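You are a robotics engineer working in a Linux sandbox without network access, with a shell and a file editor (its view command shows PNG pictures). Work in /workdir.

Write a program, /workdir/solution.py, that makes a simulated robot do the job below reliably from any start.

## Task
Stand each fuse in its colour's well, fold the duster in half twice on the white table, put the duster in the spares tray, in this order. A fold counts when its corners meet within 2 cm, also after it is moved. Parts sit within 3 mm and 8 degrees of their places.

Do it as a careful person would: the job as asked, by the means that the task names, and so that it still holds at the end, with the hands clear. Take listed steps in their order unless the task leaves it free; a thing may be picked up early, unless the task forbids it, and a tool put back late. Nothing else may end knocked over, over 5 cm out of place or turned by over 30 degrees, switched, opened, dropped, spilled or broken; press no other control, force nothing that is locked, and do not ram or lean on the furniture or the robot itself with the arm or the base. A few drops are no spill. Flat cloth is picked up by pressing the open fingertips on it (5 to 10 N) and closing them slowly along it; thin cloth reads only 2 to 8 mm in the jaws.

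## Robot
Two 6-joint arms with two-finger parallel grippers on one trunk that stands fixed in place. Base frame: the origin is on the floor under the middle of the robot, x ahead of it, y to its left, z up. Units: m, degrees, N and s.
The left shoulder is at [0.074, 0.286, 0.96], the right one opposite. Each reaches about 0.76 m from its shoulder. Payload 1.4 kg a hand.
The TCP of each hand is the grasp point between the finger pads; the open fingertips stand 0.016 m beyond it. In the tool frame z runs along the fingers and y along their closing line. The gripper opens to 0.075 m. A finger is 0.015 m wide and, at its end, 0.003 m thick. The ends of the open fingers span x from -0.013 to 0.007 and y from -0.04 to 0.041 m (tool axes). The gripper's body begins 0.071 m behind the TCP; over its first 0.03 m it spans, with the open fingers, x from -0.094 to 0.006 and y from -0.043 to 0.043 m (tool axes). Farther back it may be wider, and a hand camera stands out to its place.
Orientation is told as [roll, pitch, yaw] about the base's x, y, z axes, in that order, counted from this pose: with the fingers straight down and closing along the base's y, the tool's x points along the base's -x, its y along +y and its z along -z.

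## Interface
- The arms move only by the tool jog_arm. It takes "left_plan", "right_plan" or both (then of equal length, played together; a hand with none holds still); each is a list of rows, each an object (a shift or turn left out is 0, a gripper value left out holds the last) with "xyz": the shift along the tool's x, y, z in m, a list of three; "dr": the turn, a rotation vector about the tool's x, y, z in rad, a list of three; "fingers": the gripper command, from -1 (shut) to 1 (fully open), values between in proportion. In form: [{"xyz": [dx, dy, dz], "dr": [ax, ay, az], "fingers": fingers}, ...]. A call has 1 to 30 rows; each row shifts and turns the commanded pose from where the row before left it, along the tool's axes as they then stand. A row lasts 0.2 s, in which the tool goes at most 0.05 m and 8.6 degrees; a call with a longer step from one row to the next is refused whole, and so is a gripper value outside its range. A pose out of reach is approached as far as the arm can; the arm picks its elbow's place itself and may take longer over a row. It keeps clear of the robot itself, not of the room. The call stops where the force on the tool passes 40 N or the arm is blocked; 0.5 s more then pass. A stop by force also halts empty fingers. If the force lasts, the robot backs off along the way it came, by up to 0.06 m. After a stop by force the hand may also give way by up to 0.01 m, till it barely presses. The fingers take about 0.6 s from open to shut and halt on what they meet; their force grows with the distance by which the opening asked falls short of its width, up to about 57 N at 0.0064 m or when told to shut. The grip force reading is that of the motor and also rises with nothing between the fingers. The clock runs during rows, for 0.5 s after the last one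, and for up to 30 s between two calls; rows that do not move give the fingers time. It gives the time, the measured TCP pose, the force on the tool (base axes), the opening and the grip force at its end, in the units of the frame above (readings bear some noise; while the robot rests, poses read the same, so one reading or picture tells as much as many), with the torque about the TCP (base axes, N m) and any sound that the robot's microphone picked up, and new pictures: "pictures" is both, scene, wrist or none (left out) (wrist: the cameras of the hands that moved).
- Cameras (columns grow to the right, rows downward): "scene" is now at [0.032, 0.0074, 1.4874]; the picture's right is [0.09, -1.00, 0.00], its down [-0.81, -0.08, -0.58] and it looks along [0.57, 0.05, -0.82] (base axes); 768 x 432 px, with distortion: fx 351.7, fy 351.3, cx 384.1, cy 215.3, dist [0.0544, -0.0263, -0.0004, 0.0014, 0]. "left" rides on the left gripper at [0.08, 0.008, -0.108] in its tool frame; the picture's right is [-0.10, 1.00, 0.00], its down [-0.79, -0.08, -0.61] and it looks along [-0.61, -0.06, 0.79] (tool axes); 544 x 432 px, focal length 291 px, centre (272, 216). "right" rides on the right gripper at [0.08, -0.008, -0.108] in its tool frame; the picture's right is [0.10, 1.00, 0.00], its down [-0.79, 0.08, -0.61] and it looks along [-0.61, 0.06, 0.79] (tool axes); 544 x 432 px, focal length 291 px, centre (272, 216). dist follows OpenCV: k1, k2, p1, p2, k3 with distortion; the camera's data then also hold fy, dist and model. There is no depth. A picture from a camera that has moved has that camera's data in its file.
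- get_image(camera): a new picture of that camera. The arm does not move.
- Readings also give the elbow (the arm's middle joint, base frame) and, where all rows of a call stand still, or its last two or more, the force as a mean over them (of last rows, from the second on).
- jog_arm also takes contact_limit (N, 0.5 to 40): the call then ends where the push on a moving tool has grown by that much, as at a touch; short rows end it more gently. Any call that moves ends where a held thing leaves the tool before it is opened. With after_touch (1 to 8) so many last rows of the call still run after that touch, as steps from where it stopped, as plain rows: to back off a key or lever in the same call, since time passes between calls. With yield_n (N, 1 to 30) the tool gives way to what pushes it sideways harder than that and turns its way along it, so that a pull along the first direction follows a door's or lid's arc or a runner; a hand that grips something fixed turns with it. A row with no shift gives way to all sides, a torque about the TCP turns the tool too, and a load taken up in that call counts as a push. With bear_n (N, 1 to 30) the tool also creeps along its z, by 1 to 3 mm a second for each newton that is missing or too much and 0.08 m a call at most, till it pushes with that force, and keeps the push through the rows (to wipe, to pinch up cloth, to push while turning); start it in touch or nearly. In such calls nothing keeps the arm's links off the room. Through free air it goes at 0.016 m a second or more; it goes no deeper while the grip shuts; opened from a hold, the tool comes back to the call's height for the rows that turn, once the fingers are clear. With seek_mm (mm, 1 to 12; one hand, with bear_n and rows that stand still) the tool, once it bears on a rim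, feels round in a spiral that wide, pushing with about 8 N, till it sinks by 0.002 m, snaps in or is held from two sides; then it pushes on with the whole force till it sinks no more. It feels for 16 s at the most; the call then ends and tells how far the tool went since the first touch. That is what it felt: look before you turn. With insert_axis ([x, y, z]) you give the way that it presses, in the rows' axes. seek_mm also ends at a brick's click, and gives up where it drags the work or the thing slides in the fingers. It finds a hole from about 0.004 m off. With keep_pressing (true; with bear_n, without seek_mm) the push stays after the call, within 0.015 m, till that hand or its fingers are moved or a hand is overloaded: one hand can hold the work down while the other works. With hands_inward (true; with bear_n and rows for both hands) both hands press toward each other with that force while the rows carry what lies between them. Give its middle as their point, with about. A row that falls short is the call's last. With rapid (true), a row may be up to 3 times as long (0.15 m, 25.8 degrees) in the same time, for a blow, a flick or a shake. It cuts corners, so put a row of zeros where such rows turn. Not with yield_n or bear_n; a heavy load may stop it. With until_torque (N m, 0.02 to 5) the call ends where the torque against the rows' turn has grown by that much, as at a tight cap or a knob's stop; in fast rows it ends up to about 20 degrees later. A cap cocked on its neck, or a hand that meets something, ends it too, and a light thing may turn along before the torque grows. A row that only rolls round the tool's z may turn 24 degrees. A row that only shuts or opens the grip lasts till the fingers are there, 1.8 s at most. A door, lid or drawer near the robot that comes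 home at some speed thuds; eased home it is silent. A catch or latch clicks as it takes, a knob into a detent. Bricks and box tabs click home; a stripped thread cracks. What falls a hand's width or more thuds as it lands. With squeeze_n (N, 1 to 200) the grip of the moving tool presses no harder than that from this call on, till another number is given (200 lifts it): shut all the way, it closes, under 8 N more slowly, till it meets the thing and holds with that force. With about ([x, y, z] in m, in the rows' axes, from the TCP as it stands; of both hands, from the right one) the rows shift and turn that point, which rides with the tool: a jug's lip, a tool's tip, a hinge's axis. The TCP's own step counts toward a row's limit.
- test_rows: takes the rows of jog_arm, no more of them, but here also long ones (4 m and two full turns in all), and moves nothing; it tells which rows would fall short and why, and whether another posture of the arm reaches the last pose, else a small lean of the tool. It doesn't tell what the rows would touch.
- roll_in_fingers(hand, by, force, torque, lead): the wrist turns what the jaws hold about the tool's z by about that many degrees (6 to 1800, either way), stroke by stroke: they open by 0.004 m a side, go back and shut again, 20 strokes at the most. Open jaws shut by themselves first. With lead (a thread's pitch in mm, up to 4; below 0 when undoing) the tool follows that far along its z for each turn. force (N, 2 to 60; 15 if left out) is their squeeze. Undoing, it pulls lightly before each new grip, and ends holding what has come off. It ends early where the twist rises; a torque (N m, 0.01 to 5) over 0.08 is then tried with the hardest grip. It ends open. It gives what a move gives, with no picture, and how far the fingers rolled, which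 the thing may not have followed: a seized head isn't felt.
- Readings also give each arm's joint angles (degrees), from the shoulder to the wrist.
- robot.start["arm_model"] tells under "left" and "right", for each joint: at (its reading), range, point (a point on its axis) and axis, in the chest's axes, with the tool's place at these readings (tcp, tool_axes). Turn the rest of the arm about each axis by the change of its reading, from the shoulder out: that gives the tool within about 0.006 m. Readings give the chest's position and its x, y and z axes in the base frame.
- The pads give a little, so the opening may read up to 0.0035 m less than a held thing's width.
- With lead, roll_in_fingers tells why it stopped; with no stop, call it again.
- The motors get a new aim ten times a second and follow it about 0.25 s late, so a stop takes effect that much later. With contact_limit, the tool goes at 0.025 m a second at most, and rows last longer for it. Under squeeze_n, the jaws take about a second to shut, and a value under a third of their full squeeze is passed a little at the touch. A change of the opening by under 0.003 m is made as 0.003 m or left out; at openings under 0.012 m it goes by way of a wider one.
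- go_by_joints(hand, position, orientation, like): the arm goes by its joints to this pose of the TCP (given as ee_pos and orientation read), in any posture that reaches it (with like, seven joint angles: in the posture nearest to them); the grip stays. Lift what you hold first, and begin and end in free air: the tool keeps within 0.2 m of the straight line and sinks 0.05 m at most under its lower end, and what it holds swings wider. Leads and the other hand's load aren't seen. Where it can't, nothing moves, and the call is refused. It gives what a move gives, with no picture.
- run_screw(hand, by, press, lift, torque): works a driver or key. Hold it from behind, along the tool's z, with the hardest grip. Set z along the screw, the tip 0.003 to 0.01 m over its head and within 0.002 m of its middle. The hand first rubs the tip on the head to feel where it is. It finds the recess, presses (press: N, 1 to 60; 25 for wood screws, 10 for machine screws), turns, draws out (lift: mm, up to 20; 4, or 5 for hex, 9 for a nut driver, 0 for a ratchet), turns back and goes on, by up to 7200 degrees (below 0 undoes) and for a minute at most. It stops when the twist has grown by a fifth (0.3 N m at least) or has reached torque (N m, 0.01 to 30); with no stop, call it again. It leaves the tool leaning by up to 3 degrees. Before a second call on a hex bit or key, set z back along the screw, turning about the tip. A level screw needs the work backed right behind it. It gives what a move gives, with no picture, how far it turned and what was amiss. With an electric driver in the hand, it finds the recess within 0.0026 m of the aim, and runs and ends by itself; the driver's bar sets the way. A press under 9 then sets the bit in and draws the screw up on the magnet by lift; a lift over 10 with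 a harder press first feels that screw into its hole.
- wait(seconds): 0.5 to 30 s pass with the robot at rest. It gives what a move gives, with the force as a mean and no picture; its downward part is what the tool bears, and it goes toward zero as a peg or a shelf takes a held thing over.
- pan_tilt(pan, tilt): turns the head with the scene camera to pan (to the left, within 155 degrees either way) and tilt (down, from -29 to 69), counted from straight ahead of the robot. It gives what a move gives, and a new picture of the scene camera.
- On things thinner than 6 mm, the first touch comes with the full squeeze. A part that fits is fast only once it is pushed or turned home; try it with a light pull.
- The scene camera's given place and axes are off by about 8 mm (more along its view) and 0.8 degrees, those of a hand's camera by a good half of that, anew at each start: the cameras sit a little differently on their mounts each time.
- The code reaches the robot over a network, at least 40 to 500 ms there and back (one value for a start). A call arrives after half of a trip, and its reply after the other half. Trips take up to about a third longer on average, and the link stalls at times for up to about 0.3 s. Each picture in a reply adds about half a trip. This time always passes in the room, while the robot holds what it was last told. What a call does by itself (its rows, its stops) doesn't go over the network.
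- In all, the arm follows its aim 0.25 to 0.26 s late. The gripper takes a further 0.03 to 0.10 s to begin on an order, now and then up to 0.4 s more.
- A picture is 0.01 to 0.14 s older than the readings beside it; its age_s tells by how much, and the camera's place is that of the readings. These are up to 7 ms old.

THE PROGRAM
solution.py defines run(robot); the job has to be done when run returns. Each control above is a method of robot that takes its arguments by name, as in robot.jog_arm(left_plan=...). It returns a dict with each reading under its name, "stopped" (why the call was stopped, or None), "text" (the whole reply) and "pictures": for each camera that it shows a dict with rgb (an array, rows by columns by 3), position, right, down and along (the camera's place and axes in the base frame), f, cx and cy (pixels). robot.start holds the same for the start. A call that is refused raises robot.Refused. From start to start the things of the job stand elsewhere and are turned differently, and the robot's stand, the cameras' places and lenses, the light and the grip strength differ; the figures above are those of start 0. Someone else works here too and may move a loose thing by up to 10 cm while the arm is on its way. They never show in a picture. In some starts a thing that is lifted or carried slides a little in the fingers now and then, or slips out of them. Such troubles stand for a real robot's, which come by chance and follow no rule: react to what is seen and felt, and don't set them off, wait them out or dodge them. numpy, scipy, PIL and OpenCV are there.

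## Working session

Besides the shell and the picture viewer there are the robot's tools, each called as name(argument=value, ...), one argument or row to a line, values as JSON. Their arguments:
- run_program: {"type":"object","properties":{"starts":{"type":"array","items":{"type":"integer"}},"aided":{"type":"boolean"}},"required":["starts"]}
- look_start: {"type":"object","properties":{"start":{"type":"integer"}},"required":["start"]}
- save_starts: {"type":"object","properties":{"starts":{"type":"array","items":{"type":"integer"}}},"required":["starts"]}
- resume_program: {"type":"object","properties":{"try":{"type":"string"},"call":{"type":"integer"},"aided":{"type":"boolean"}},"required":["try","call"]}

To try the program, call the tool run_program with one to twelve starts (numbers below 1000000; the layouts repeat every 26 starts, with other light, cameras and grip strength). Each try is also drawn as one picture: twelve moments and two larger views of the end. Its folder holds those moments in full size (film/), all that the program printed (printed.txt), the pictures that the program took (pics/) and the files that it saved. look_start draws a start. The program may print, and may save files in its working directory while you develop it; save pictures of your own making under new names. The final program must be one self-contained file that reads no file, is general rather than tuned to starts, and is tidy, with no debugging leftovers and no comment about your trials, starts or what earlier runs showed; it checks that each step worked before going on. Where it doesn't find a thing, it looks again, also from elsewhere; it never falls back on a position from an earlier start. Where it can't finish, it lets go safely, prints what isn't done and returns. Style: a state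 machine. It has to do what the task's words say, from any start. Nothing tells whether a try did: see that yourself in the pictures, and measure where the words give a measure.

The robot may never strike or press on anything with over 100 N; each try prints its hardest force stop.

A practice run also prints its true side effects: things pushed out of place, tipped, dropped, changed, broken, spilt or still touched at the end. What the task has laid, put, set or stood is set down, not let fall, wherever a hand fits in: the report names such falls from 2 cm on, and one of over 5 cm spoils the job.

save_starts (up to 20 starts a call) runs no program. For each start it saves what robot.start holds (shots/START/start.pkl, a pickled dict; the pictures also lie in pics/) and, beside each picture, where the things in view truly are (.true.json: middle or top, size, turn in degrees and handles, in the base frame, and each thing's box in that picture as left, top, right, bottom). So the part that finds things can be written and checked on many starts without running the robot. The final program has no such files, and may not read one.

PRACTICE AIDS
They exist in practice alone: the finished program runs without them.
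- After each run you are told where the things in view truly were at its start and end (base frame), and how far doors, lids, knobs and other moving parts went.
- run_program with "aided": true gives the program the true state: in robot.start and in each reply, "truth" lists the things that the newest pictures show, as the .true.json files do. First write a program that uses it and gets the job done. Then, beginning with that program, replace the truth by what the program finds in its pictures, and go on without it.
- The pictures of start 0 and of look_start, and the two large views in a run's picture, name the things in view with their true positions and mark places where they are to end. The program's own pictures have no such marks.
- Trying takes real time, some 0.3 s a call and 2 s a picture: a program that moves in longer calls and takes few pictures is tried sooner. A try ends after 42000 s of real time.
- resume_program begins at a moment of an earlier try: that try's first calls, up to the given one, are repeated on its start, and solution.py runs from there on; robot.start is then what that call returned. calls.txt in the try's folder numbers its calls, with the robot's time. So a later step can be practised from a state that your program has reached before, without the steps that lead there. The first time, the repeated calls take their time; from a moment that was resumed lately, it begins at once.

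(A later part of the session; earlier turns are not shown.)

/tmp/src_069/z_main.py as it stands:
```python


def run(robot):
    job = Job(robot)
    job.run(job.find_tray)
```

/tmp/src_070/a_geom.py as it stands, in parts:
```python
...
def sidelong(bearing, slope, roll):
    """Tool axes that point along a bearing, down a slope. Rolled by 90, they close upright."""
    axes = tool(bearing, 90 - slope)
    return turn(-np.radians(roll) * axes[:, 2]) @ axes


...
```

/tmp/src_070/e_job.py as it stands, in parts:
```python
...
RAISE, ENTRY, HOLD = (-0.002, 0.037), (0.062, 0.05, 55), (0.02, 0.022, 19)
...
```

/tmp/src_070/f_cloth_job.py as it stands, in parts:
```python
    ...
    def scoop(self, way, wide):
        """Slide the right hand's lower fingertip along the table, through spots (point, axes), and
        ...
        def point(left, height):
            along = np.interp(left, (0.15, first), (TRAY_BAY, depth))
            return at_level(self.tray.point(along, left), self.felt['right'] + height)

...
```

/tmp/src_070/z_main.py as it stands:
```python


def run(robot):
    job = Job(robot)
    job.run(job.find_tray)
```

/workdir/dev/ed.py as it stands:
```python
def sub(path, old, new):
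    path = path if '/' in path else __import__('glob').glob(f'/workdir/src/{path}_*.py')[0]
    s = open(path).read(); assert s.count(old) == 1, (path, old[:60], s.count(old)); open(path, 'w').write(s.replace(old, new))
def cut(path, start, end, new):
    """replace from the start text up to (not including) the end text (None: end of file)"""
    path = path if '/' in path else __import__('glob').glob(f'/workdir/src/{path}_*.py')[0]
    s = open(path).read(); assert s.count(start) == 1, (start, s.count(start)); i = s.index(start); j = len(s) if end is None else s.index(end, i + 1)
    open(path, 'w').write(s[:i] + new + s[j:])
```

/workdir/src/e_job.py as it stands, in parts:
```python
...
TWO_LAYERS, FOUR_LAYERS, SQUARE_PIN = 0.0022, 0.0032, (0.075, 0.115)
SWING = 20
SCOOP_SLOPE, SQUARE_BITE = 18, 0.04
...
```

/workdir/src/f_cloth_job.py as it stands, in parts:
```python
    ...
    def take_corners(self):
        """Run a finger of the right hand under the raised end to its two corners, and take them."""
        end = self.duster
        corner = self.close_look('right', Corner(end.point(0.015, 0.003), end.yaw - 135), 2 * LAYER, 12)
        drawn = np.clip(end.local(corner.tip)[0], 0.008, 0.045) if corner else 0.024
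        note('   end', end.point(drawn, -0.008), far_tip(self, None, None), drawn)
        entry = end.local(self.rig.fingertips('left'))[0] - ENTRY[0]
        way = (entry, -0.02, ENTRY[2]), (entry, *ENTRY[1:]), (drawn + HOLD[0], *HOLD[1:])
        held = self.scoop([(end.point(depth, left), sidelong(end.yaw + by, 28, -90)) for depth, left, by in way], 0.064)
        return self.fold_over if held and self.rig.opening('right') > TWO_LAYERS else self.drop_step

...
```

View /tmp/a.png

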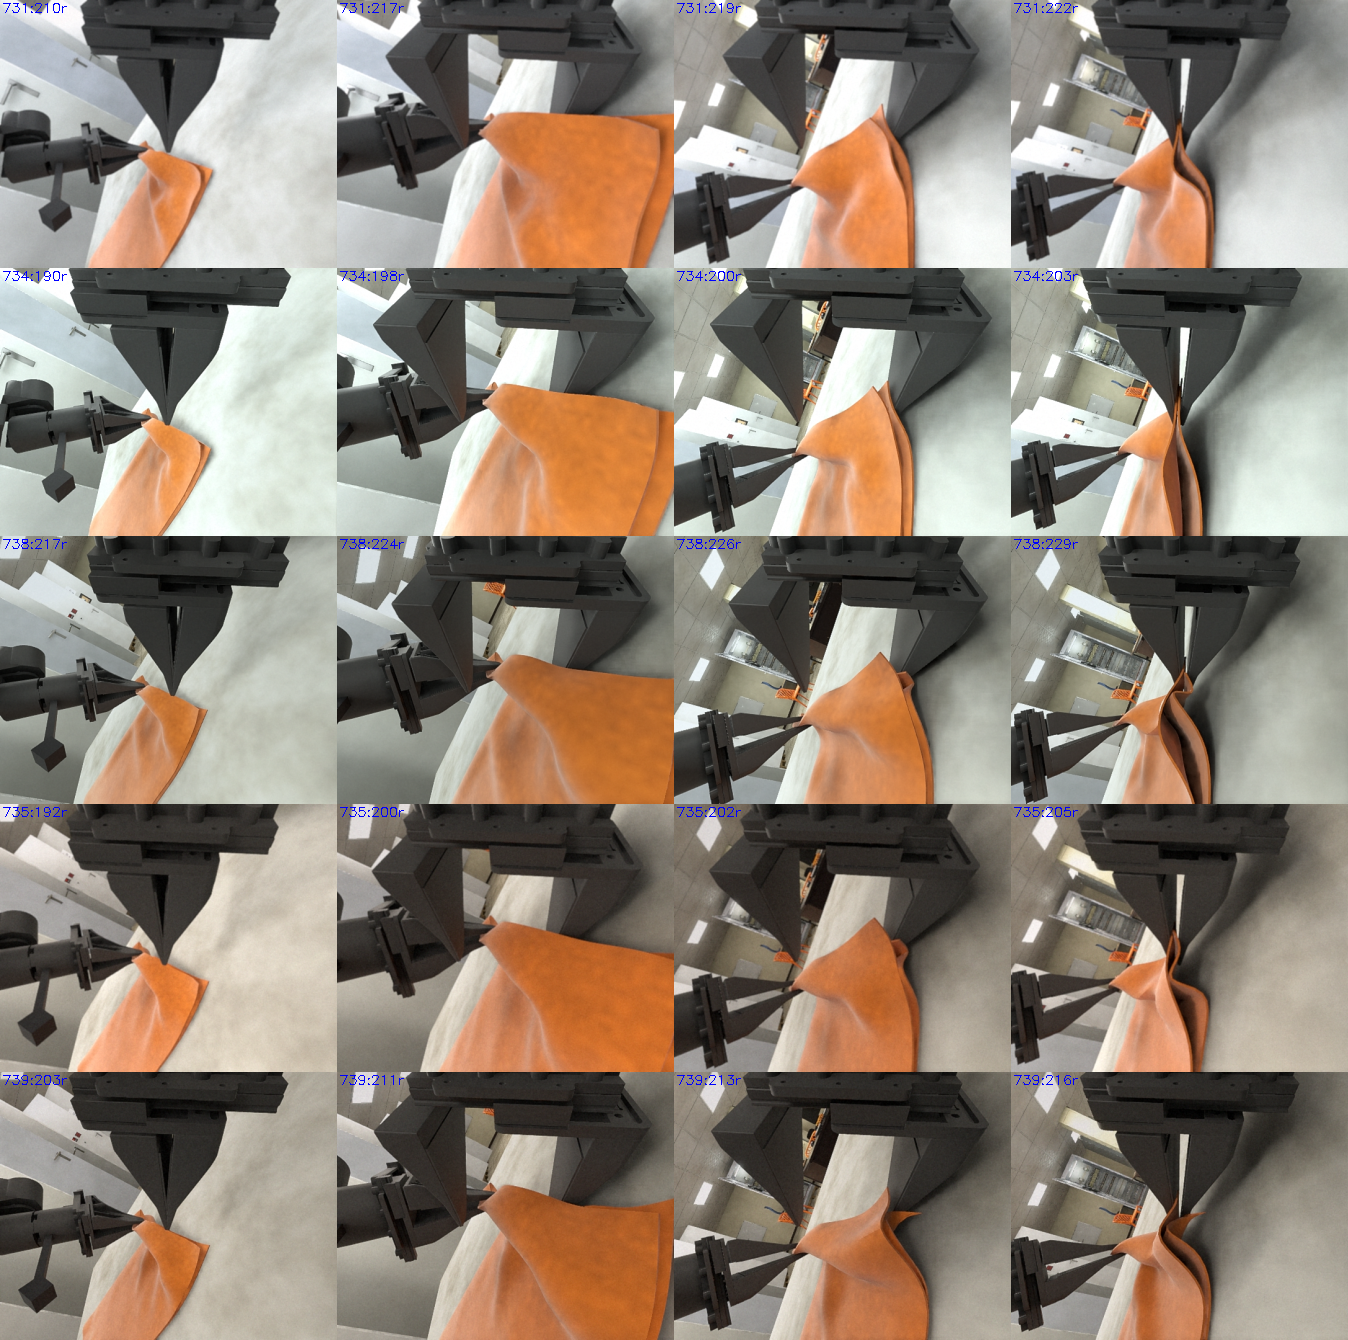

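```bash
cd /workdir && for v in 063 065 067 069; do echo == $v; grep -n "^CREASE_PINCH\|^RAISE\|^EDGE_\|^FIRST" /tmp/src_$v/e_job.py; done; sed -n '/def scoop/,/def fold_over/p' /tmp/src_063/f_cloth_job.py | grep -v note; for r in 063 064 066 068 069; do python dev/f6.py $r | cut -c1-110; echo; done
```

```text
== 063
9:EDGE_PINCH = {'left': 0.045, 'right': 0.034}
10:EDGE_INSET = {'left': 0.022, 'right': 0.014}
11:FIRST_SHIFT, SLACK, ARC = 0.01, 0.004, 0.014
12:CREASE_PINCH, CREASE_INSET = 0.045, 0.022
13:RAISE, ENTRY, HOLD = (0, 0.022), (0.07, 0.029, 55), (0.038, 0.025, 28)
== 065
10:EDGE_PINCH = {'left': 0.045, 'right': 0.034}
11:EDGE_INSET = {'left': 0.022, 'right': 0.014}
12:FIRST_SHIFT, SLACK, ARC = 0.01, 0.004, 0.014
13:CREASE_PINCH, CREASE_INSET = 0.045, 0.022
14:RAISE, ENTRY, HOLD = (-0.002, 0.034), (0.068, 0.029, 55), (0.02, 0.025, 28)
== 067
10:EDGE_PINCH = {'left': 0.045, 'right': 0.034}
11:EDGE_INSET = {'left': 0.027, 'right': 0.014}
12:FIRST_SHIFT, SLACK, ARC = 0.01, 0.004, 0.014
13:CREASE_PINCH, CREASE_INSET = 0.045, 0.022
14:RAISE, ENTRY, HOLD = (-0.002, 0.038), (0.06, 0.029, 55), (0.02, 0.025, 28)
== 069
10:EDGE_PINCH = {'left': 0.045, 'right': 0.034}
11:EDGE_INSET = {'left': 0.028, 'right': 0.012}
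12:FIRST_SHIFT, SLACK, ARC = 0.01, 0.004, 0.014
13:CREASE_PINCH, CREASE_INSET = 0.045, 0.022
14:RAISE, ENTRY, HOLD = (-0.002, 0.037), (0.062, 0.05, 55), (0.02, 0.022, 19)
    def scoop(self, way):
        """Slide the right hand's lower fingertip along the table, through spots (point, axes), and
        close on the cloth that has come to lie on it; tells whether there is any."""
        def jaws(point, axes, opening, rise):
            return point + axes[:, 1] * (opening + 0.0046) / 2 + rise * UP, axes

        rig, wide = self.rig, 0.048
        rig.travel({'right': tips_at(*jaws(*way[0], wide, 0.04))}, self.level(0.07), opening=wide)
        rises = rig.press({'right': jaws(*way[0], wide, 0)}, 1)
        if rises is None:
            return False
        for spot in way[1:]:
            rig.move({'right': [pressing('right', *jaws(*spot, wide, rises['right']), 1)]}, step=0.006, onward=True)
        rig.move({'right': [tips_at(*jaws(*way[-1], width, rises['right'] + 0.003)) for width in (0.032, 0.02, 0.012)]},
                 opening=[0.03, 0.014, 0], onward=True)
        rig.grip(['right'], 0)
        return self.holds_cloth(['right'])

    def raise_end(self):
        """Pinch the strip's right end at its crease in the left hand, and raise it a little."""
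        def plan(hand, corner):
            pin = Frame(corner.tip, corner.bearing + 45).point(-CREASE_INSET, CREASE_PINCH)
            pinch = Pinch(hand, at_level(pin, self.felt[hand]), corner.bearing + 45, -1, 2)
            pinch.lean += 6
            return pinch

        place = self.place
        self.lead({'left': [(place.point(0.1, 0.3, 0.1), tool(place.yaw)), (place.point(0.19, 0.25, 0.08), tool(place.yaw))],
                   'right': [(place.point(0.02, 0, 0.11), sidelong(place.yaw + 40, 60, -70)),
                             (place.point(-0.005, -0.025, 0.07), sidelong(place.yaw + ENTRY[2], 35, -90))]})
        self.pinches = self.approach({'left': Corner(place.point(0.18, 0), place.yaw - 45)}, plan, 3 * LAYER)
        corner = self.close_look('right', Corner(place.origin, place.yaw - 135), 2 * LAYER)
        if not (corner and self.pinches and self.pinch_up(self.pinches)):
            return self.drop_step
        self.duster = Frame(at_level(corner.tip, self.felt['right']), place.yaw)
        pinch = self.pinches['left']
        self.lead({'left': [(Frame(pinch.pin, place.yaw).point(share * RAISE[0], 0, share * RAISE[1]), stance(place.yaw, pinch.lean, share * 30))
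                            for share in (0.4, 1)]}, step=0.012, onward=True)
        return self.take_corners

    def take_corners(self):
        """Run a finger of the right hand under the raised end to its two corners, and take them."""
        entry = self.duster.local(self.rig.fingertips('left'))[0] - ENTRY[0]
        way = (entry, -0.023, ENTRY[2]), (entry, *ENTRY[1:]), HOLD
        held = self.scoop([(self.duster.point(depth, left), sidelong(self.duster.yaw + by, 28, -90))
                           for depth, left, by in way])
        return self.fold_over if held and self.rig.opening('right') > TWO_LAYERS else self.drop_step

    def fold_over(self):
391 shift (14 -6) seen None jaw 2.4 inset (40 10) tip (33 -28) slid (-17 11) fin (0 -2) spread 5 z (6) yaw 21 
394 shift (17 -9) seen None jaw 2.5 inset (40 12) tip (28 -13) slid (-3 -7) fin (-5 11) spread 17 z (17) yaw 3
396 shift (46 -6) seen None jaw 2.4 inset (9 8) tip (37 -17) slid (-6 -2) fin (16 -6) spread 31 z (13) yaw 34 
399 shift (23 -8) seen None jaw 2.4 inset (25 18) tip (25 -32) slid (-9 8) fin (-10 2) spread 17 z (8) yaw 32 
402 shift (16 -6) seen None jaw 2.5 inset (24 3) tip (17 -21) slid (-10 5) fin (0 7) spread 10 z (8) yaw 19 si
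408 shift (15 -8) seen None jaw 2.5 inset (29 5) tip (26 -21) slid (-1 -1) fin (0 8) spread 13 z (11) yaw 11 s
419 shift (15 -7) seen None jaw 2.5 inset (36 9) tip (39 -25) slid (-7 -1) fin (2 0) spread 9 z (5) yaw 16 siz
421 shift (16 -5) seen None jaw 2.7 inset (26 9) tip (22 -30) slid (-2 1) fin (-8 12) spread 18 z (8) yaw 12 s
424 shift (16 -5) seen None jaw 2.7 inset (37 8) tip (32 -25) slid (-5 5) fin (-3 5) spread 9 z (6) yaw 17 siz
427 shift (17 -6) seen None jaw 2.6 inset (37 20) tip (30 -23) slid (-9 37) fin (-7 -1) spread 9 z (4) yaw 22 
430 shift (18 -7) seen None jaw 2.5 inset (29 0) tip (11 -13) slid (-11 15) fin (-6 1) spread 9 z (6) yaw 17 s
435 shift (18 -6) seen None jaw 2.5 inset (46 12) tip (48 -30) slid (-11 -5) fin (4 -4) spread 9 z (6) yaw 26 

442 shift (19 -9) seen 17 jaw 2.6 inset (33 11) tip (23 -21) slid (-4 0) fin (1 13) spread 16 z (5) yaw 13 siz
444 shift (20 -8) seen 19 jaw 3.0 inset (37 -11) tip (23 -21) slid (-8 0) fin (-1 0) spread 28 z (27) yaw 28 s
449 shift (21 -9) seen 19 jaw 2.6 inset (33 16) tip (25 -20) slid (-17 21) fin (-7 23) spread 28 z (11) yaw 22
451 shift (23 -7) seen 20 jaw 2.5 inset (27 12) tip (22 -31) slid (-14 -5) fin (-2 22) spread 24 z (2) yaw 25 
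452 shift (24 -8) seen 21 jaw 2.6 inset (37 7) tip (23 -35) slid (-10 4) fin (-16 -23) spread 32 z (7) yaw 29 
455 shift (14 -8) seen 15 jaw 2.6 inset (38 6) tip (30 -23) slid (-9 -3) fin (-2 2) spread 6 z (5) yaw 21 size
458 shift (18 -7) seen 18 jaw 2.4 inset (34 15) tip (22 -31) slid (-2 8) fin (-6 4) spread 15 z (12) yaw 14 si
459 shift (19 -4) seen 18 jaw 2.5 inset (29 9) tip (26 -25) slid (-8 -8) fin (-1 0) spread 6 z (5) yaw 29 size
462 shift (35 -13) seen 30 jaw 2.3 inset (42 -2) tip (30 -37) slid (-8 36) fin (-31 -38) spread 51 z (5) yaw 1
464 shift (16 -5) seen 17 jaw 2.4 inset (33 14) tip (23 -29) slid (-5 1) fin (-6 -4) spread 10 z (5) yaw 25 si

547 shift (19 -5) seen 19 jaw 2.5 inset (28 5) tip (33 -16) slid (-5 5) fin (-1 17) spread 21 z (6) yaw 14 siz
549 shift (15 -7) seen 19 jaw 2.5 inset (32 16) tip (39 -26) slid (-8 6) fin (9 -2) spread 14 z (10) yaw 15 si
551 shift (20 -6) seen 20 jaw 2.5 inset (35 7) tip (24 -26) slid (-2 0) fin (-6 -6) spread 16 z (7) yaw 11 siz
552 shift (23 -8) seen 22 jaw 2.6 inset (33 11) tip (37 -28) slid (-1 0) fin (3 -1) spread 8 z (5) yaw 10 size
554 shift (59 -13) seen 45 jaw 2.7 inset (38 -4) tip (41 -24) slid (-2 8) fin (-15 1) spread 27 z (8) yaw 18 s
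558 shift (25 -4) seen 22 jaw 2.5 inset (28 -9) tip (18 -22) slid (-7 7) fin (-9 6) spread 17 z (7) yaw 18 siz
560 shift (21 -13) seen 20 jaw 2.5 inset (34 8) tip (19 -13) slid (-3 3) fin (-4 12) spread 17 z (13) yaw 12 s
564 shift (31 -12) seen 25 jaw 2.6 inset (30 -5) tip (17 -15) slid (0 0) fin (-6 2) spread 12 z (5) yaw 5 size
565 shift (18 -3) seen 17 jaw 2.4 inset (45 6) tip (47 -30) slid (-1 -1) fin (0 -13) spread 20 z (4) yaw 14 si

625 shift (22 -4) seen 18 jaw 2.4 inset (35 3) tip (36 -37) slid (-4 3) fin (-7 0) spread 11 z (10) yaw 15 siz
627 shift (22 -5) seen 19 jaw 2.3 inset (38 7) tip (34 -40) slid (-15 4) fin (-5 -5) spread 16 z (7) yaw 14 si
628 shift (27 -19) seen 24 jaw 2.3 inset (21 30) tip (37 -29) slid (-3 2) fin (16 5) spread 36 z (10) yaw 14 s
629 shift (26 -6) seen 22 jaw 2.4 inset (42 0) tip (37 -20) slid (-1 -2) fin (-3 1) spread 11 z (11) yaw 17 si
630 shift (23 -6) seen 19 jaw 2.6 inset (33 -9) tip (30 -16) slid (-1 -1) fin (-1 7) spread 12 z (8) yaw 10 si
632 shift (36 -13) seen 30 jaw 2.7 inset (41 -2) tip (35 -31) slid (-15 27) fin (-9 -11) spread 24 z (16) yaw 
659 shift (26 -5) seen 22 jaw 2.7 inset (21 18) tip (26 -29) slid (-1 -1) fin (2 9) spread 15 z (5) yaw 15 siz
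661 shift (14 -7) seen 14 jaw 2.4 inset (30 37) tip (34 -34) slid (-10 7) fin (8 7) spread 14 z (11) yaw 13 si
662 shift (12 -3) seen 14 jaw 2.8 inset (14 10) tip (20 -24) slid (-1 2) fin (5 -8) spread 18 z (6) yaw 18 siz
664 shift (56 -11) seen 45 jaw 2.9 inset (29 31) tip (23 -35) slid (-2 1) fin (-8 10) spread 22 z (6) yaw 19 s
668 shift (27 -6) seen 24 jaw 2.4 inset (16 -2) tip (28 -28) slid (-2 -1) fin (3 -8) spread 28 z (29) yaw 12 s
669 shift (31 -16) seen 25 jaw 2.4 inset (41 15) tip (51 -35) slid (-2 0) fin (-7 -20) spread 29 z (7) yaw 11 

685 shift (16 -5) seen 24 jaw 2.7 inset (23 16) tip (30 -31) slid (0 0) fin (-1 -8) spread 13 z (6) yaw 17 siz
687 shift (25 -8) seen 20 jaw 2.5 inset (30 18) tip (36 -37) slid (-7 1) fin (4 12) spread 19 z (7) yaw 12 siz
688 shift (21 -9) seen 29 jaw 2.6 inset (19 11) tip (19 -18) slid (-8 16) fin (0 6) spread 9 z (6) yaw 13 size
690 shift (18 -6) seen 21 jaw 2.4 inset (28 9) tip (25 -19) slid (-7 11) fin (4 1) spread 11 z (10) yaw 11 siz
694 shift (21 -12) seen 18 jaw 2.6 inset (27 3) tip (19 -18) slid (-1 0) fin (-4 3) spread 8 z (6) yaw 15 size
695 shift (20 -6) seen 22 jaw 2.3 inset (33 -2) tip (47 -18) slid (0 0) fin (7 5) spread 23 z (16) yaw 17 size
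703 shift (12 -7) seen 11 jaw 2.6 inset (33 29) tip (42 -34) slid (-4 3) fin (12 9) spread 17 z (11) yaw 14 si
705 shift (13 -15) seen 13 jaw 2.5 inset (30 24) tip (32 -31) slid (-3 2) fin (9 0) spread 16 z (13) yaw 17 si
706 shift (15 -10) seen 19 jaw 2.9 inset (34 33) tip (31 -53) slid (-2 1) fin (-6 -8) spread 28 z (5) yaw 11 s
707 shift (13 -12) seen 13 jaw 2.6 inset (21 12) tip (31 -22) slid (0 0) fin (13 -2) spread 17 z (11) yaw 19 s
708 shift (13 0) seen 13 jaw 2.6 inset (21 15) tip (31 -30) slid (-1 0) fin (10 -4) spread 19 z (12) yaw 14 si
710 shift (41 -11) seen 37 jaw 2.5 inset (43 -1) tip (44 -34) slid (-31 36) fin (-19 -15) spread 28 z (14) yaw
```

```bash
cd /workdir && PYTHONPATH=dev python - <<'E'
from ed import *
sub('f',"""        way = (entry, -0.02, ENTRY[2]), (entry, *ENTRY[1:]), (drawn + HOLD[0], *HOLD[1:])
        held = self.scoop([(end.point(depth, left), sidelong(end.yaw + by, 28, -90)) for depth, left, by in way], 0.064)""",
"""        way = ((entry, -0.02, 0, ENTRY[2]), (entry, ENTRY[1], 0, ENTRY[2]), (entry - 0.005, ENTRY[1], LIFT[0], ENTRY[2]),
               (drawn + HOLD[0], HOLD[1], LIFT[1], HOLD[2]))
        held = self.scoop([(end.point(*spot), sidelong(end.yaw + by, 28, -90)) for *spot, by in way], 0.064)""")
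sub('e',"SWING = 20","SWING, LIFT = 20, (0.018, 0.018)")
E
cat dev/f10.py; python dev/build.py extra=w2 resume=070_start735:take_corners,070_start738:take_corners,070_start739:take_corners,070_start737:take_corners stop=place_square
```

```text
"""right corners through the raise and the scoop"""
import sys,glob,re
for run in sys.argv[1:]:
  for d in sorted(glob.glob(f'/workdir/runs/{int(run):03d}_start*')):
    try: t=open(d+'/trace.txt').read()
    except: continue
    for m in re.finditer(r'raise_end\n(.*?)take_corners\n(.*?)t=\d+ (\w+)',t,re.S):
        pre=t[:m.start()]
        def g(s):
            r=re.findall(r'TRUTH \[\[.*?\] \[(.*?)\] \[(.*?)\] .*?top (\d+).*?1-2 \[(.*?)\]',s)
            return [f"z {a.split()[2]:>2}/{b.split()[2]:>2} d({c})" for a,b,top,c in r]
        a=g(pre)[-1:]; b=g(m[1])[-1:]; c=g(m[2])
        j=re.findall(r'closed \{right: \((\S+),',m[2]); jl=re.findall(r'closed \{left: \((\S+),',m[1])
        sp=re.findall(r'spread (\d+)',t[m.end():].split('survey_duster')[0])
        print(d.split('start')[-1],'before',*a,'| L',*jl,'raised',*b,'| in',*c[1:2],'| end',*c[-1:],j,m[3],sp[-1:])
resume runs/070_start735 call 191 take_corners
resume runs/070_start738 call 216 take_corners
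resume runs/070_start739 call 202 take_corners
resume runs/070_start737 call 207 take_corners
1989 lines
```

resume_program(
  try="070_start735",
  call=191,
  aided=true,
)

```text
start 735: the program ran to its end; ended at 452 s after 37 calls; force stops 0; side effects: none; picture: runs/071_start735/film.png
truly, at the start (base frame, m): green spare fuse middle [0.346, -0.268, 0.769], turned -77.0 degrees; red spare fuse middle [0.345, -0.072, 0.769], turned -89.0 degrees; blue spare fuse middle [0.474, -0.442, 0.769], turned -98.0 degrees; yellow spare fuse middle [0.299, -0.18, 0.769], turned -73.0 degrees; white spare fuse middle [0.337, -0.315, 0.769], turned -67.0 degrees; duster middle [0.425, 0.256, 0.762], its own corners [[0.354, 0.333, 0.741], [0.354, 0.203, 0.768], [0.421, 0.153, 0.741], [0.514, 0.389, 0.741]], 29% lying open; white table top [0.513, 0.06, 0.74], turned -75.0 degrees; spares tray top [0.589, -0.23, 0.744], turned -75.0 degrees; spares tray middle [0.559, -0.238, 0.755], turned -75.0 degrees
truly, at the end (base frame, m): green spare fuse middle [0.41, -0.173, 0.773], turned -110.0 degrees; red spare fuse middle [0.422, -0.222, 0.773], turned -89.0 degrees; blue spare fuse middle [0.436, -0.272, 0.773], turned -99.0 degrees; yellow spare fuse middle [0.449, -0.321, 0.773], turned -87.0 degrees; white spare fuse middle [0.463, -0.371, 0.773], turned -67.0 degrees; duster middle [0.523, 0.066, 0.744], its own corners [[0.422, 0.137, 0.744], [0.417, 0.119, 0.744], [0.421, 0.124, 0.745], [0.419, 0.127, 0.741]], 27% lying open; white table top [0.513, 0.06, 0.74], turned -75.0 degrees; spares tray top [0.589, -0.23, 0.744], turned -75.0 degrees; spares tray middle [0.559, -0.238, 0.755], turned -75.0 degrees
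Not done: fold the duster twice; put the duster in the tray
```

resume_program(
  try="070_start739",
  call=202,
  aided=true,
)

```text
start 739: the program ran to its end; ended at 441 s after 37 calls; force stops 0; side effects: none; picture: runs/072_start739/film.png
truly, at the start (base frame, m): green spare fuse middle [0.34, -0.308, 0.769], turned -90.0 degrees; red spare fuse middle [0.375, -0.114, 0.769], turned -90.0 degrees; blue spare fuse middle [0.396, -0.472, 0.769], turned -76.0 degrees; yellow spare fuse middle [0.33, -0.229, 0.769], turned -88.0 degrees; white spare fuse middle [0.348, -0.383, 0.769], turned -77.0 degrees; duster middle [0.446, 0.207, 0.762], its own corners [[0.376, 0.285, 0.741], [0.373, 0.155, 0.768], [0.44, 0.104, 0.741], [0.538, 0.338, 0.741]], 29% lying open; white table top [0.529, 0.009, 0.74], turned -76.0 degrees; spares tray top [0.597, -0.283, 0.744], turned -76.0 degrees; spares tray middle [0.567, -0.291, 0.755], turned -76.0 degrees
truly, at the end (base frame, m): green spare fuse middle [0.419, -0.223, 0.773], turned -90.0 degrees; red spare fuse middle [0.431, -0.272, 0.773], turned -90.0 degrees; blue spare fuse middle [0.443, -0.321, 0.773], turned -76.0 degrees; yellow spare fuse middle [0.456, -0.371, 0.773], turned -88.0 degrees; white spare fuse middle [0.469, -0.421, 0.773], turned -77.0 degrees; duster middle [0.484, 0.087, 0.744], its own corners [[0.388, 0.157, 0.743], [0.38, 0.157, 0.742], [0.384, 0.147, 0.75], [0.383, 0.151, 0.741]], 27% lying open; white table top [0.529, 0.009, 0.74], turned -76.0 degrees; spares tray top [0.597, -0.283, 0.744], turned -76.0 degrees; spares tray middle [0.567, -0.291, 0.755], turned -76.0 degrees
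Not done: fold the duster twice; put the duster in the tray
```

```bash
cd /workdir; ls runs | tail -3; for d in runs/071* runs/072*; do grep -v "pic\|arrive" $d/trace.txt | sed 's/^TRUTH \[\[[^]]*\] \(.*\) \[[^]]*\]\] top.*1-2/T \1 1-2/' | cut -c1-120 | head -32; done
```

```text
070_start739
071_start735
072_start739
variant {}
#191 t=389 take_corners
T [418 89 9] [420 81 1] 1-2 [0 8 8] 2-3 [23 -366 0] spread 375
  corner right ([402.6 74.8 745.8], [6 -6 0], 12, 0.5878)
   end [0.4035 0.0714 0.7418] seen-true [-13 -3 3] 0.01942
   pressed {right: ([1 0.8 4.2], 4.6)}
   pressed {right: ([1 1 5.1], 2.9)}
T [418 90 9] [421 83 1] 1-2 [-1 8 8] 2-3 [24 -365 0] spread 374
T [419 91 8] [421 84 1] 1-2 [0 7 7] 2-3 [25 -364 0] spread 373
   slid [6 -4 -0] seen-true [-6 2 3] true-tip [-60 -45 -5]
T [412 90 19] [421 84 5] 1-2 [-7 8 14] 2-3 [25 -364 4] spread 373
T [413 89 18] [422 86 1] 1-2 [-8 5 17] 2-3 [26 -362 0] spread 371
   slid [-2 -4 -13] seen-true [-12 -4 3] true-tip [-45 -45 -11]
T [410 92 33] [398 100 23] 1-2 [10 -11 10] 2-3 [7 -342 22] spread 363
   slid [-3 -5 -13] seen-true [9 -15 -19] true-tip [-13 4 10]
T [402 106 46] [405 103 44] 1-2 [-2 4 2] 2-3 [14 -341 43] spread 352
   closed {right: (2.3, 0)}  rel tips [[-19 1 7] [-17 -2 5]]
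#208 t=409 fold_over
T [471 -122 169] [476 -124 174] 1-2 [-4 3 -5] 2-3 [-16 -254 173] spread 314
   stack [0.4208 0.1377 0.7416] 9.526 (0.02388, -0.2708) rel tips [[-17 8 16] [-12 5 21]]
T [444 55 122] [447 62 127] 1-2 [-5 -6 -5] 2-3 [3 -66 126] spread 144
   near (0.00761, -0.04) 
   left (0.025, -0.007442)
T [445 97 66] [448 107 68] 1-2 [-5 -9 -2] 2-3 [16 -23 67] spread 74
T [445 99 50] [448 108 53] 1-2 [-5 -8 -3] 2-3 [16 -22 52] spread 60
T [443 102 54] [446 111 56] 1-2 [-5 -8 -2] 2-3 [15 -18 55] spread 61
T [443 102 53] [446 111 55] 1-2 [-5 -8 -2] 2-3 [15 -18 54] spread 60
   aimed {left: [570.1 107 763.8], right: [467.2 102 771]} 
   landed rel tips [[-23 6 22] [-18 14 24]]
T [437 104 52] [440 113 54] 1-2 [-5 -8 -2] 2-3 [9 -15 53] spread 57
   released 
   alone rel tips [[-23 7 23] [-18 15 25]]
variant {}
#202 t=382 take_corners
T [417 93 7] [419 85 1] 1-2 [0 8 6] 2-3 [20 -368 0] spread 373
  corner right ([405.7 73.8 739.6], [13 -9 0], 12, 0.4487)
   end [0.4054 0.0749 0.7356] seen-true [-9 -10 -3] 0.0254
   pressed {right: ([-0.9 1 2], 4.6)}
T [420 97 6] [423 90 1] 1-2 [-1 8 5] 2-3 [25 -364 0] spread 369
   slid [7 -5 1] seen-true [-11 -9 -3] true-tip [-49 -41 2]
T [401 104 19] [416 99 1] 1-2 [-13 9 18] 2-3 [20 -353 0] spread 359
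   slid [-4 -4 -14] seen-true [-8 -11 -3] true-tip [-38 -35 -1]
T [410 95 24] [393 108 19] 1-2 [13 -17 5] 2-3 [0 -339 18] spread 361
   slid [-3 -3 -11] seen-true [49 -60 -21] true-tip [-19 8 14]
T [401 106 48] [398 117 42] 1-2 [0 -11 6] 2-3 [8 -330 41] spread 349
   closed {right: (2.5, 0)}  rel tips [[-23 -1 17] [-23 11 11]]
#219 t=401 fold_over
T [468 -115 179] [468 -116 170] 1-2 [0 1 9] 2-3 [-21 -253 169] spread 311
T [468 -115 180] [468 -116 170] 1-2 [0 1 10] 2-3 [-21 -253 169] spread 311
   stack [0.4153 0.1325 0.7373] 7.164 (0.04148, -0.2625) rel tips [[-18 13 31] [-19 12 21]]
T [443 59 129] [446 54 126] 1-2 [-2 6 3] 2-3 [4 -80 125] spread 148
   near (0.00192, -0.04) 
   left (0.025, -0.006867)
T [442 103 71] [446 98 69] 1-2 [-3 6 2] 2-3 [15 -37 68] spread 79
T [441 109 59] [445 104 57] 1-2 [-3 6 2] 2-3 [15 -31 56] spread 66
T [439 108 54] [443 103 52] 1-2 [-3 6 2] 2-3 [14 -31 51] spread 61
   aimed {left: [564.7 94.5 759.3], right: [468.9 96.5 763.4]} 
   landed rel tips [[-26 19 31] [-23 13 29]]
T [423 109 46] [428 103 44] 1-2 [-3 7 2] 2-3 [16 -25 43] spread 52
   released 
   alone rel tips [[-26 21 31] [-23 14 29]]
T [414 103 35] [414 104 38] 1-2 [0 -1 -3] 2-3 [3 -20 37] spread 42
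T [380 157 2] [384 147 10] 1-2 [-1 11 -8] 2-3 [0 -4 9] spread 13
   released 
```

```bash
cd /workdir; grep -n "JOINT_STIFFNESS" src/a_geom.py; python dev/at.py 071 'take_corners' 1,3,4,5,6,7 3 0.8 - 735
```

```text
30:JOINT_STIFFNESS = np.array([80.0, 80, 80, 40, 10, 10])      # N m per rad
(692, 1842, 3)
```

View /tmp/a.png

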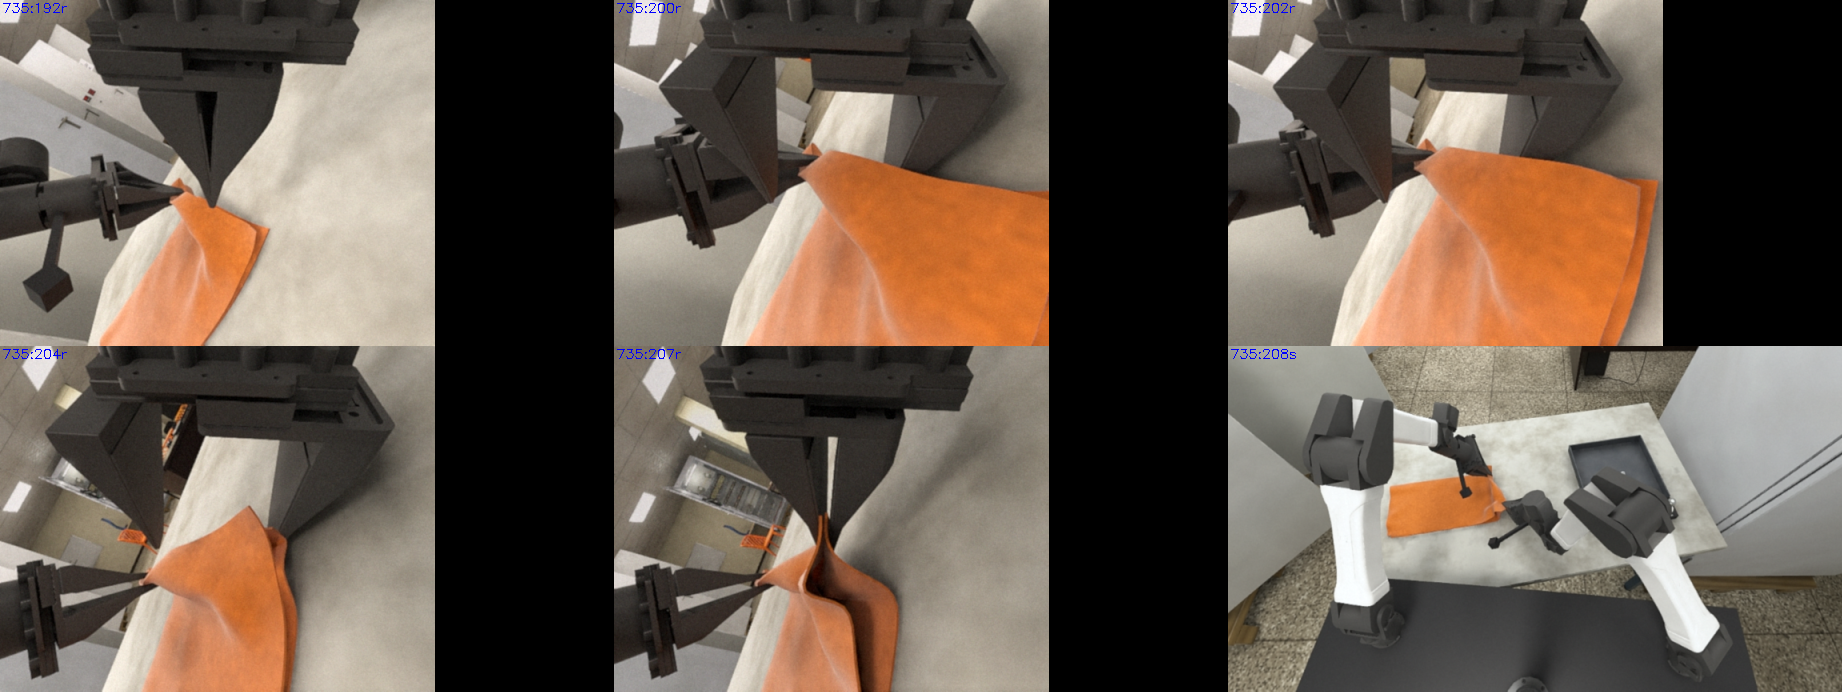

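```bash
cd /workdir && cat dev/f6.py; cat dev/rep.py; sed -n '/fold_over/,/place_square/p' runs/070_start728/trace.txt | grep -v "pic\|arrive" | cut -c1-170
```

```text
"""fold 2: shift at the raise, grip, landing and result"""
exec(open('/workdir/dev/rep.py').read())
M=np.array([toward(15),toward(105),UP])
f=lambda v: '('+' '.join(map(str,np.atleast_1d(mm(v))))+')'
for T in tries(*sys.argv[1:]):
    if 'landed' not in T.trace: continue
    try:
        S={r[1]:int(r[0]) for r in T.states[::-1]}
        a=T.pics('corner right','right',-1)
        n0=T.pics('t=.* raise_end','right')[1][0]; n1=T.pics('t=.* take_corners','right')[1][0]
        shift=M@(T.corners(n1)[2]-T.corners(n0)[2]); m=re.search(r'   end .* (0\.\d+)$',T.trace,re.M)
        nl=T.pics('landed','right')[0][-1]; ne=T.pics('landed','scene')[1][0]; ns=T.pics('t=.* fold_over','scene')[1][0]
        c=T.corners(nl); rig=T.at(nl); rel=M@((c[1]+c[2])/2-rig.fingertips('right')); tip=M@(rig.fingertips('right')-(c[0]+c[3])/2)
        e=T.corners(ne); sv=re.findall(r'^survey \[.*\] (\S+) size (\S+) (\S+)',T.trace[T.trace.index('landed'):],re.M)[0]
        R=np.array([toward(float(sv[0])),toward(float(sv[0])+90),UP])
        print(T.start,'shift',f(shift[:2]),'seen',m and mm(float(m[1])),'jaw',round(1e3*rig.opening('right'),1),'inset',f([np.hypot(rel[0],rel[2]),rel[1]]),'tip',f(tip[:2]),'slid',f((M@(e[3]-c[3]))[:2]),'fin',f((R@(e[1]+e[2]-e[0]-e[3])/2)[:2]),'spread',round(1e3*max(np.linalg.norm(a-b) for a in e for b in e)),'z',f(e[:,2].max()-.74),'yaw',round(float(sv[0])),'size',f([float(x) for x in sv[1:]]))
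    except Exception as ex: print(T.start,repr(ex))
"""Offline access to a try: T = Try(run, start); T.view(n), T.corners(n), T.tips(hand, n), T.job(state)"""
import glob, re, pickle, sys, os
src = ''.join(open(f).read() for f in sorted(glob.glob('/workdir/src/[a-y]_*.py'))) + open('/workdir/dev/wrap.py').read()
exec(src, globals())
def note(*a): pass
class Try:
    def __init__(s, run, start):
        s.d = f'/workdir/runs/{int(run):03d}_start{start}'; s.start = start; s.run = run
        s.log = pickle.load(open(s.d + '/log.pkl', 'rb')); s.trace = open(s.d + '/trace.txt').read(); s.lines = s.trace.split('\n')
        s.states = [l.split() for l in open(s.d + '/states.txt')]
        s.rig = Rig.__new__(Rig); s.rig.__dict__.update(_load(s.states[-1][2])[2])
    def job(s, name, k=0):
        j = Job.__new__(Job); j.__dict__.update(_load([r for r in s.states if r[1] == name][k][2])[1]); j.rig = s.rig; return j
    def at(s, n):
        r = {}
        for k in range(max(1, n - 6), n + 1): r.update(s.log.get(k, (0, 0, {}))[2])
        s.rig.reply = r; return s.rig
    def view(s, n):
        (c, p), = s.log[n][2]['pictures'].items()
        v = View({**p, 'rgb': cv2.imread(f'{s.d}/p{n:03d}{c[0]}.png')[:, :, ::-1].copy()}); rig = s.at(n)
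        return v.moved(rig.head_errors[:3], rig.head_errors[3:]) if c == 'scene' else rig.models[c].true_view(v, *rig.reading(c))
    def corners(s, n):
        for k in range(n, 0, -1):
            for t in s.log.get(k, (0, 0, {}))[2].get('truth') or []:
                if t['name'] == 'duster': return np.array(t['own_corners'])
    def pics(s, pattern, cam='', nth=0):
        """Pictures before and after the line."""
        i = [i for i, l in enumerate(s.lines) if re.search(pattern, l)][nth]
        P = [(j, int(m[1])) for j, l in enumerate(s.lines) for m in [re.match(r'\s*#(\d+) pic ' + cam, l)] if m]
        return [n for j, n in P if j < i], [n for j, n in P if j > i]
def tries(*runs):
    for run in runs:
        for d in sorted(glob.glob(f'/workdir/runs/{int(run):03d}_start*'), key=lambda d: int(d.split('start')[-1])):
            if os.path.exists(d + '/log.pkl'): yield Try(run, int(d.split('start')[-1]))
mm = lambda v: np.round(1e3 * np.asarray(v, float)).astype(int)
def mosaic(ims, cols, scale=1, path='/tmp/a.png'):
    h, w = max(i.shape[0] for i in ims), max(i.shape[1] for i in ims); out = np.zeros((h * -(-len(ims) // cols), w * cols, 3), np.uint8)
    for k, im in enumerate(ims): out[k // cols * h:k // cols * h + im.shape[0], k % cols * w:k % cols * w + im.shape[1]] = im
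    cv2.imwrite(path, cv2.resize(out[:, :, ::-1], None, fx=scale, fy=scale, interpolation=cv2.INTER_AREA if scale < 1 else cv2.INTER_CUBIC))
#232 t=426 fold_over
TRUTH [[413 104 15] [485 -135 184] [486 -138 190] [418 100 11]] top 190 | 0-3 [-4 5 4] 1-2 [0 3 -6] 2-3 [4 -247 179] spread 307
TRUTH [[414 104 15] [485 -135 184] [486 -138 190] [418 100 11]] top 190 | 0-3 [-3 5 4] 1-2 [0 3 -6] 2-3 [4 -247 179] spread 307
   stack [0.4045 0.1214 0.7392] 11.71 (0.03656, -0.2584) rel tips [[-10 -8 33] [-10 -12 39]]
TRUTH [[415 103 15] [450 42 124] [451 47 130] [419 99 11]] top 130 | 0-3 [-3 5 4] 1-2 [-2 -5 -6] 2-3 [17 -59 119] spread 134
   near (-0.004744, -0.04) 
   left (0.025, -0.003776)
TRUTH [[415 103 15] [438 86 63] [438 95 67] [419 99 11]] top 67 | 0-3 [-3 5 4] 1-2 [-2 -9 -4] 2-3 [17 -9 56] spread 59
TRUTH [[415 103 15] [436 96 50] [435 104 54] [419 99 11]] top 54 | 0-3 [-3 5 4] 1-2 [-1 -8 -4] 2-3 [17 1 43] spread 46
TRUTH [[415 103 15] [435 92 49] [434 100 53] [419 99 11]] top 53 | 0-3 [-3 5 4] 1-2 [-1 -8 -4] 2-3 [15 -3 42] spread 45
   aimed {left: [551.7 98.8 760.5], right: [446.5 86.5 762.9]} 
   landed rel tips [[-10 8 26] [-9 16 30]]
TRUTH [[415 103 15] [433 89 48] [433 98 52] [419 99 11]] top 58 | 0-3 [-3 5 4] 1-2 [-2 -9 -4] 2-3 [13 -5 41] spread 43
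TRUTH [[415 103 15] [433 90 48] [432 98 52] [419 99 11]] top 52 | 0-3 [-3 5 4] 1-2 [-1 -8 -4] 2-3 [12 -4 41] spread 43
   released 
TRUTH [[415 103 15] [432 90 48] [432 98 52] [419 99 11]] top 52 | 0-3 [-3 5 4] 1-2 [-2 -8 -4] 2-3 [12 -4 41] spread 43
   alone rel tips [[-11 10 26] [-9 17 30]]
TRUTH [[415 103 15] [426 99 42] [427 106 51] [419 99 11]] top 51 | 0-3 [-3 5 4] 1-2 [-3 -7 -9] 2-3 [10 5 40] spread 41
TRUTH [[412 104 5] [411 119 1] [410 120 8] [416 101 3]] top 20 | 0-3 [-3 4 2] 1-2 [1 -1 -7] 2-3 [-1 20 5] spread 21
   released 
#249 t=453 survey_duster
survey [0.44 -0.0551 0.7362] 11.62 size 0.1888 0.1856 1.025
   in tray ([-8.9943 185.994], [221.642 404.735])
#252 t=462 place_square
```

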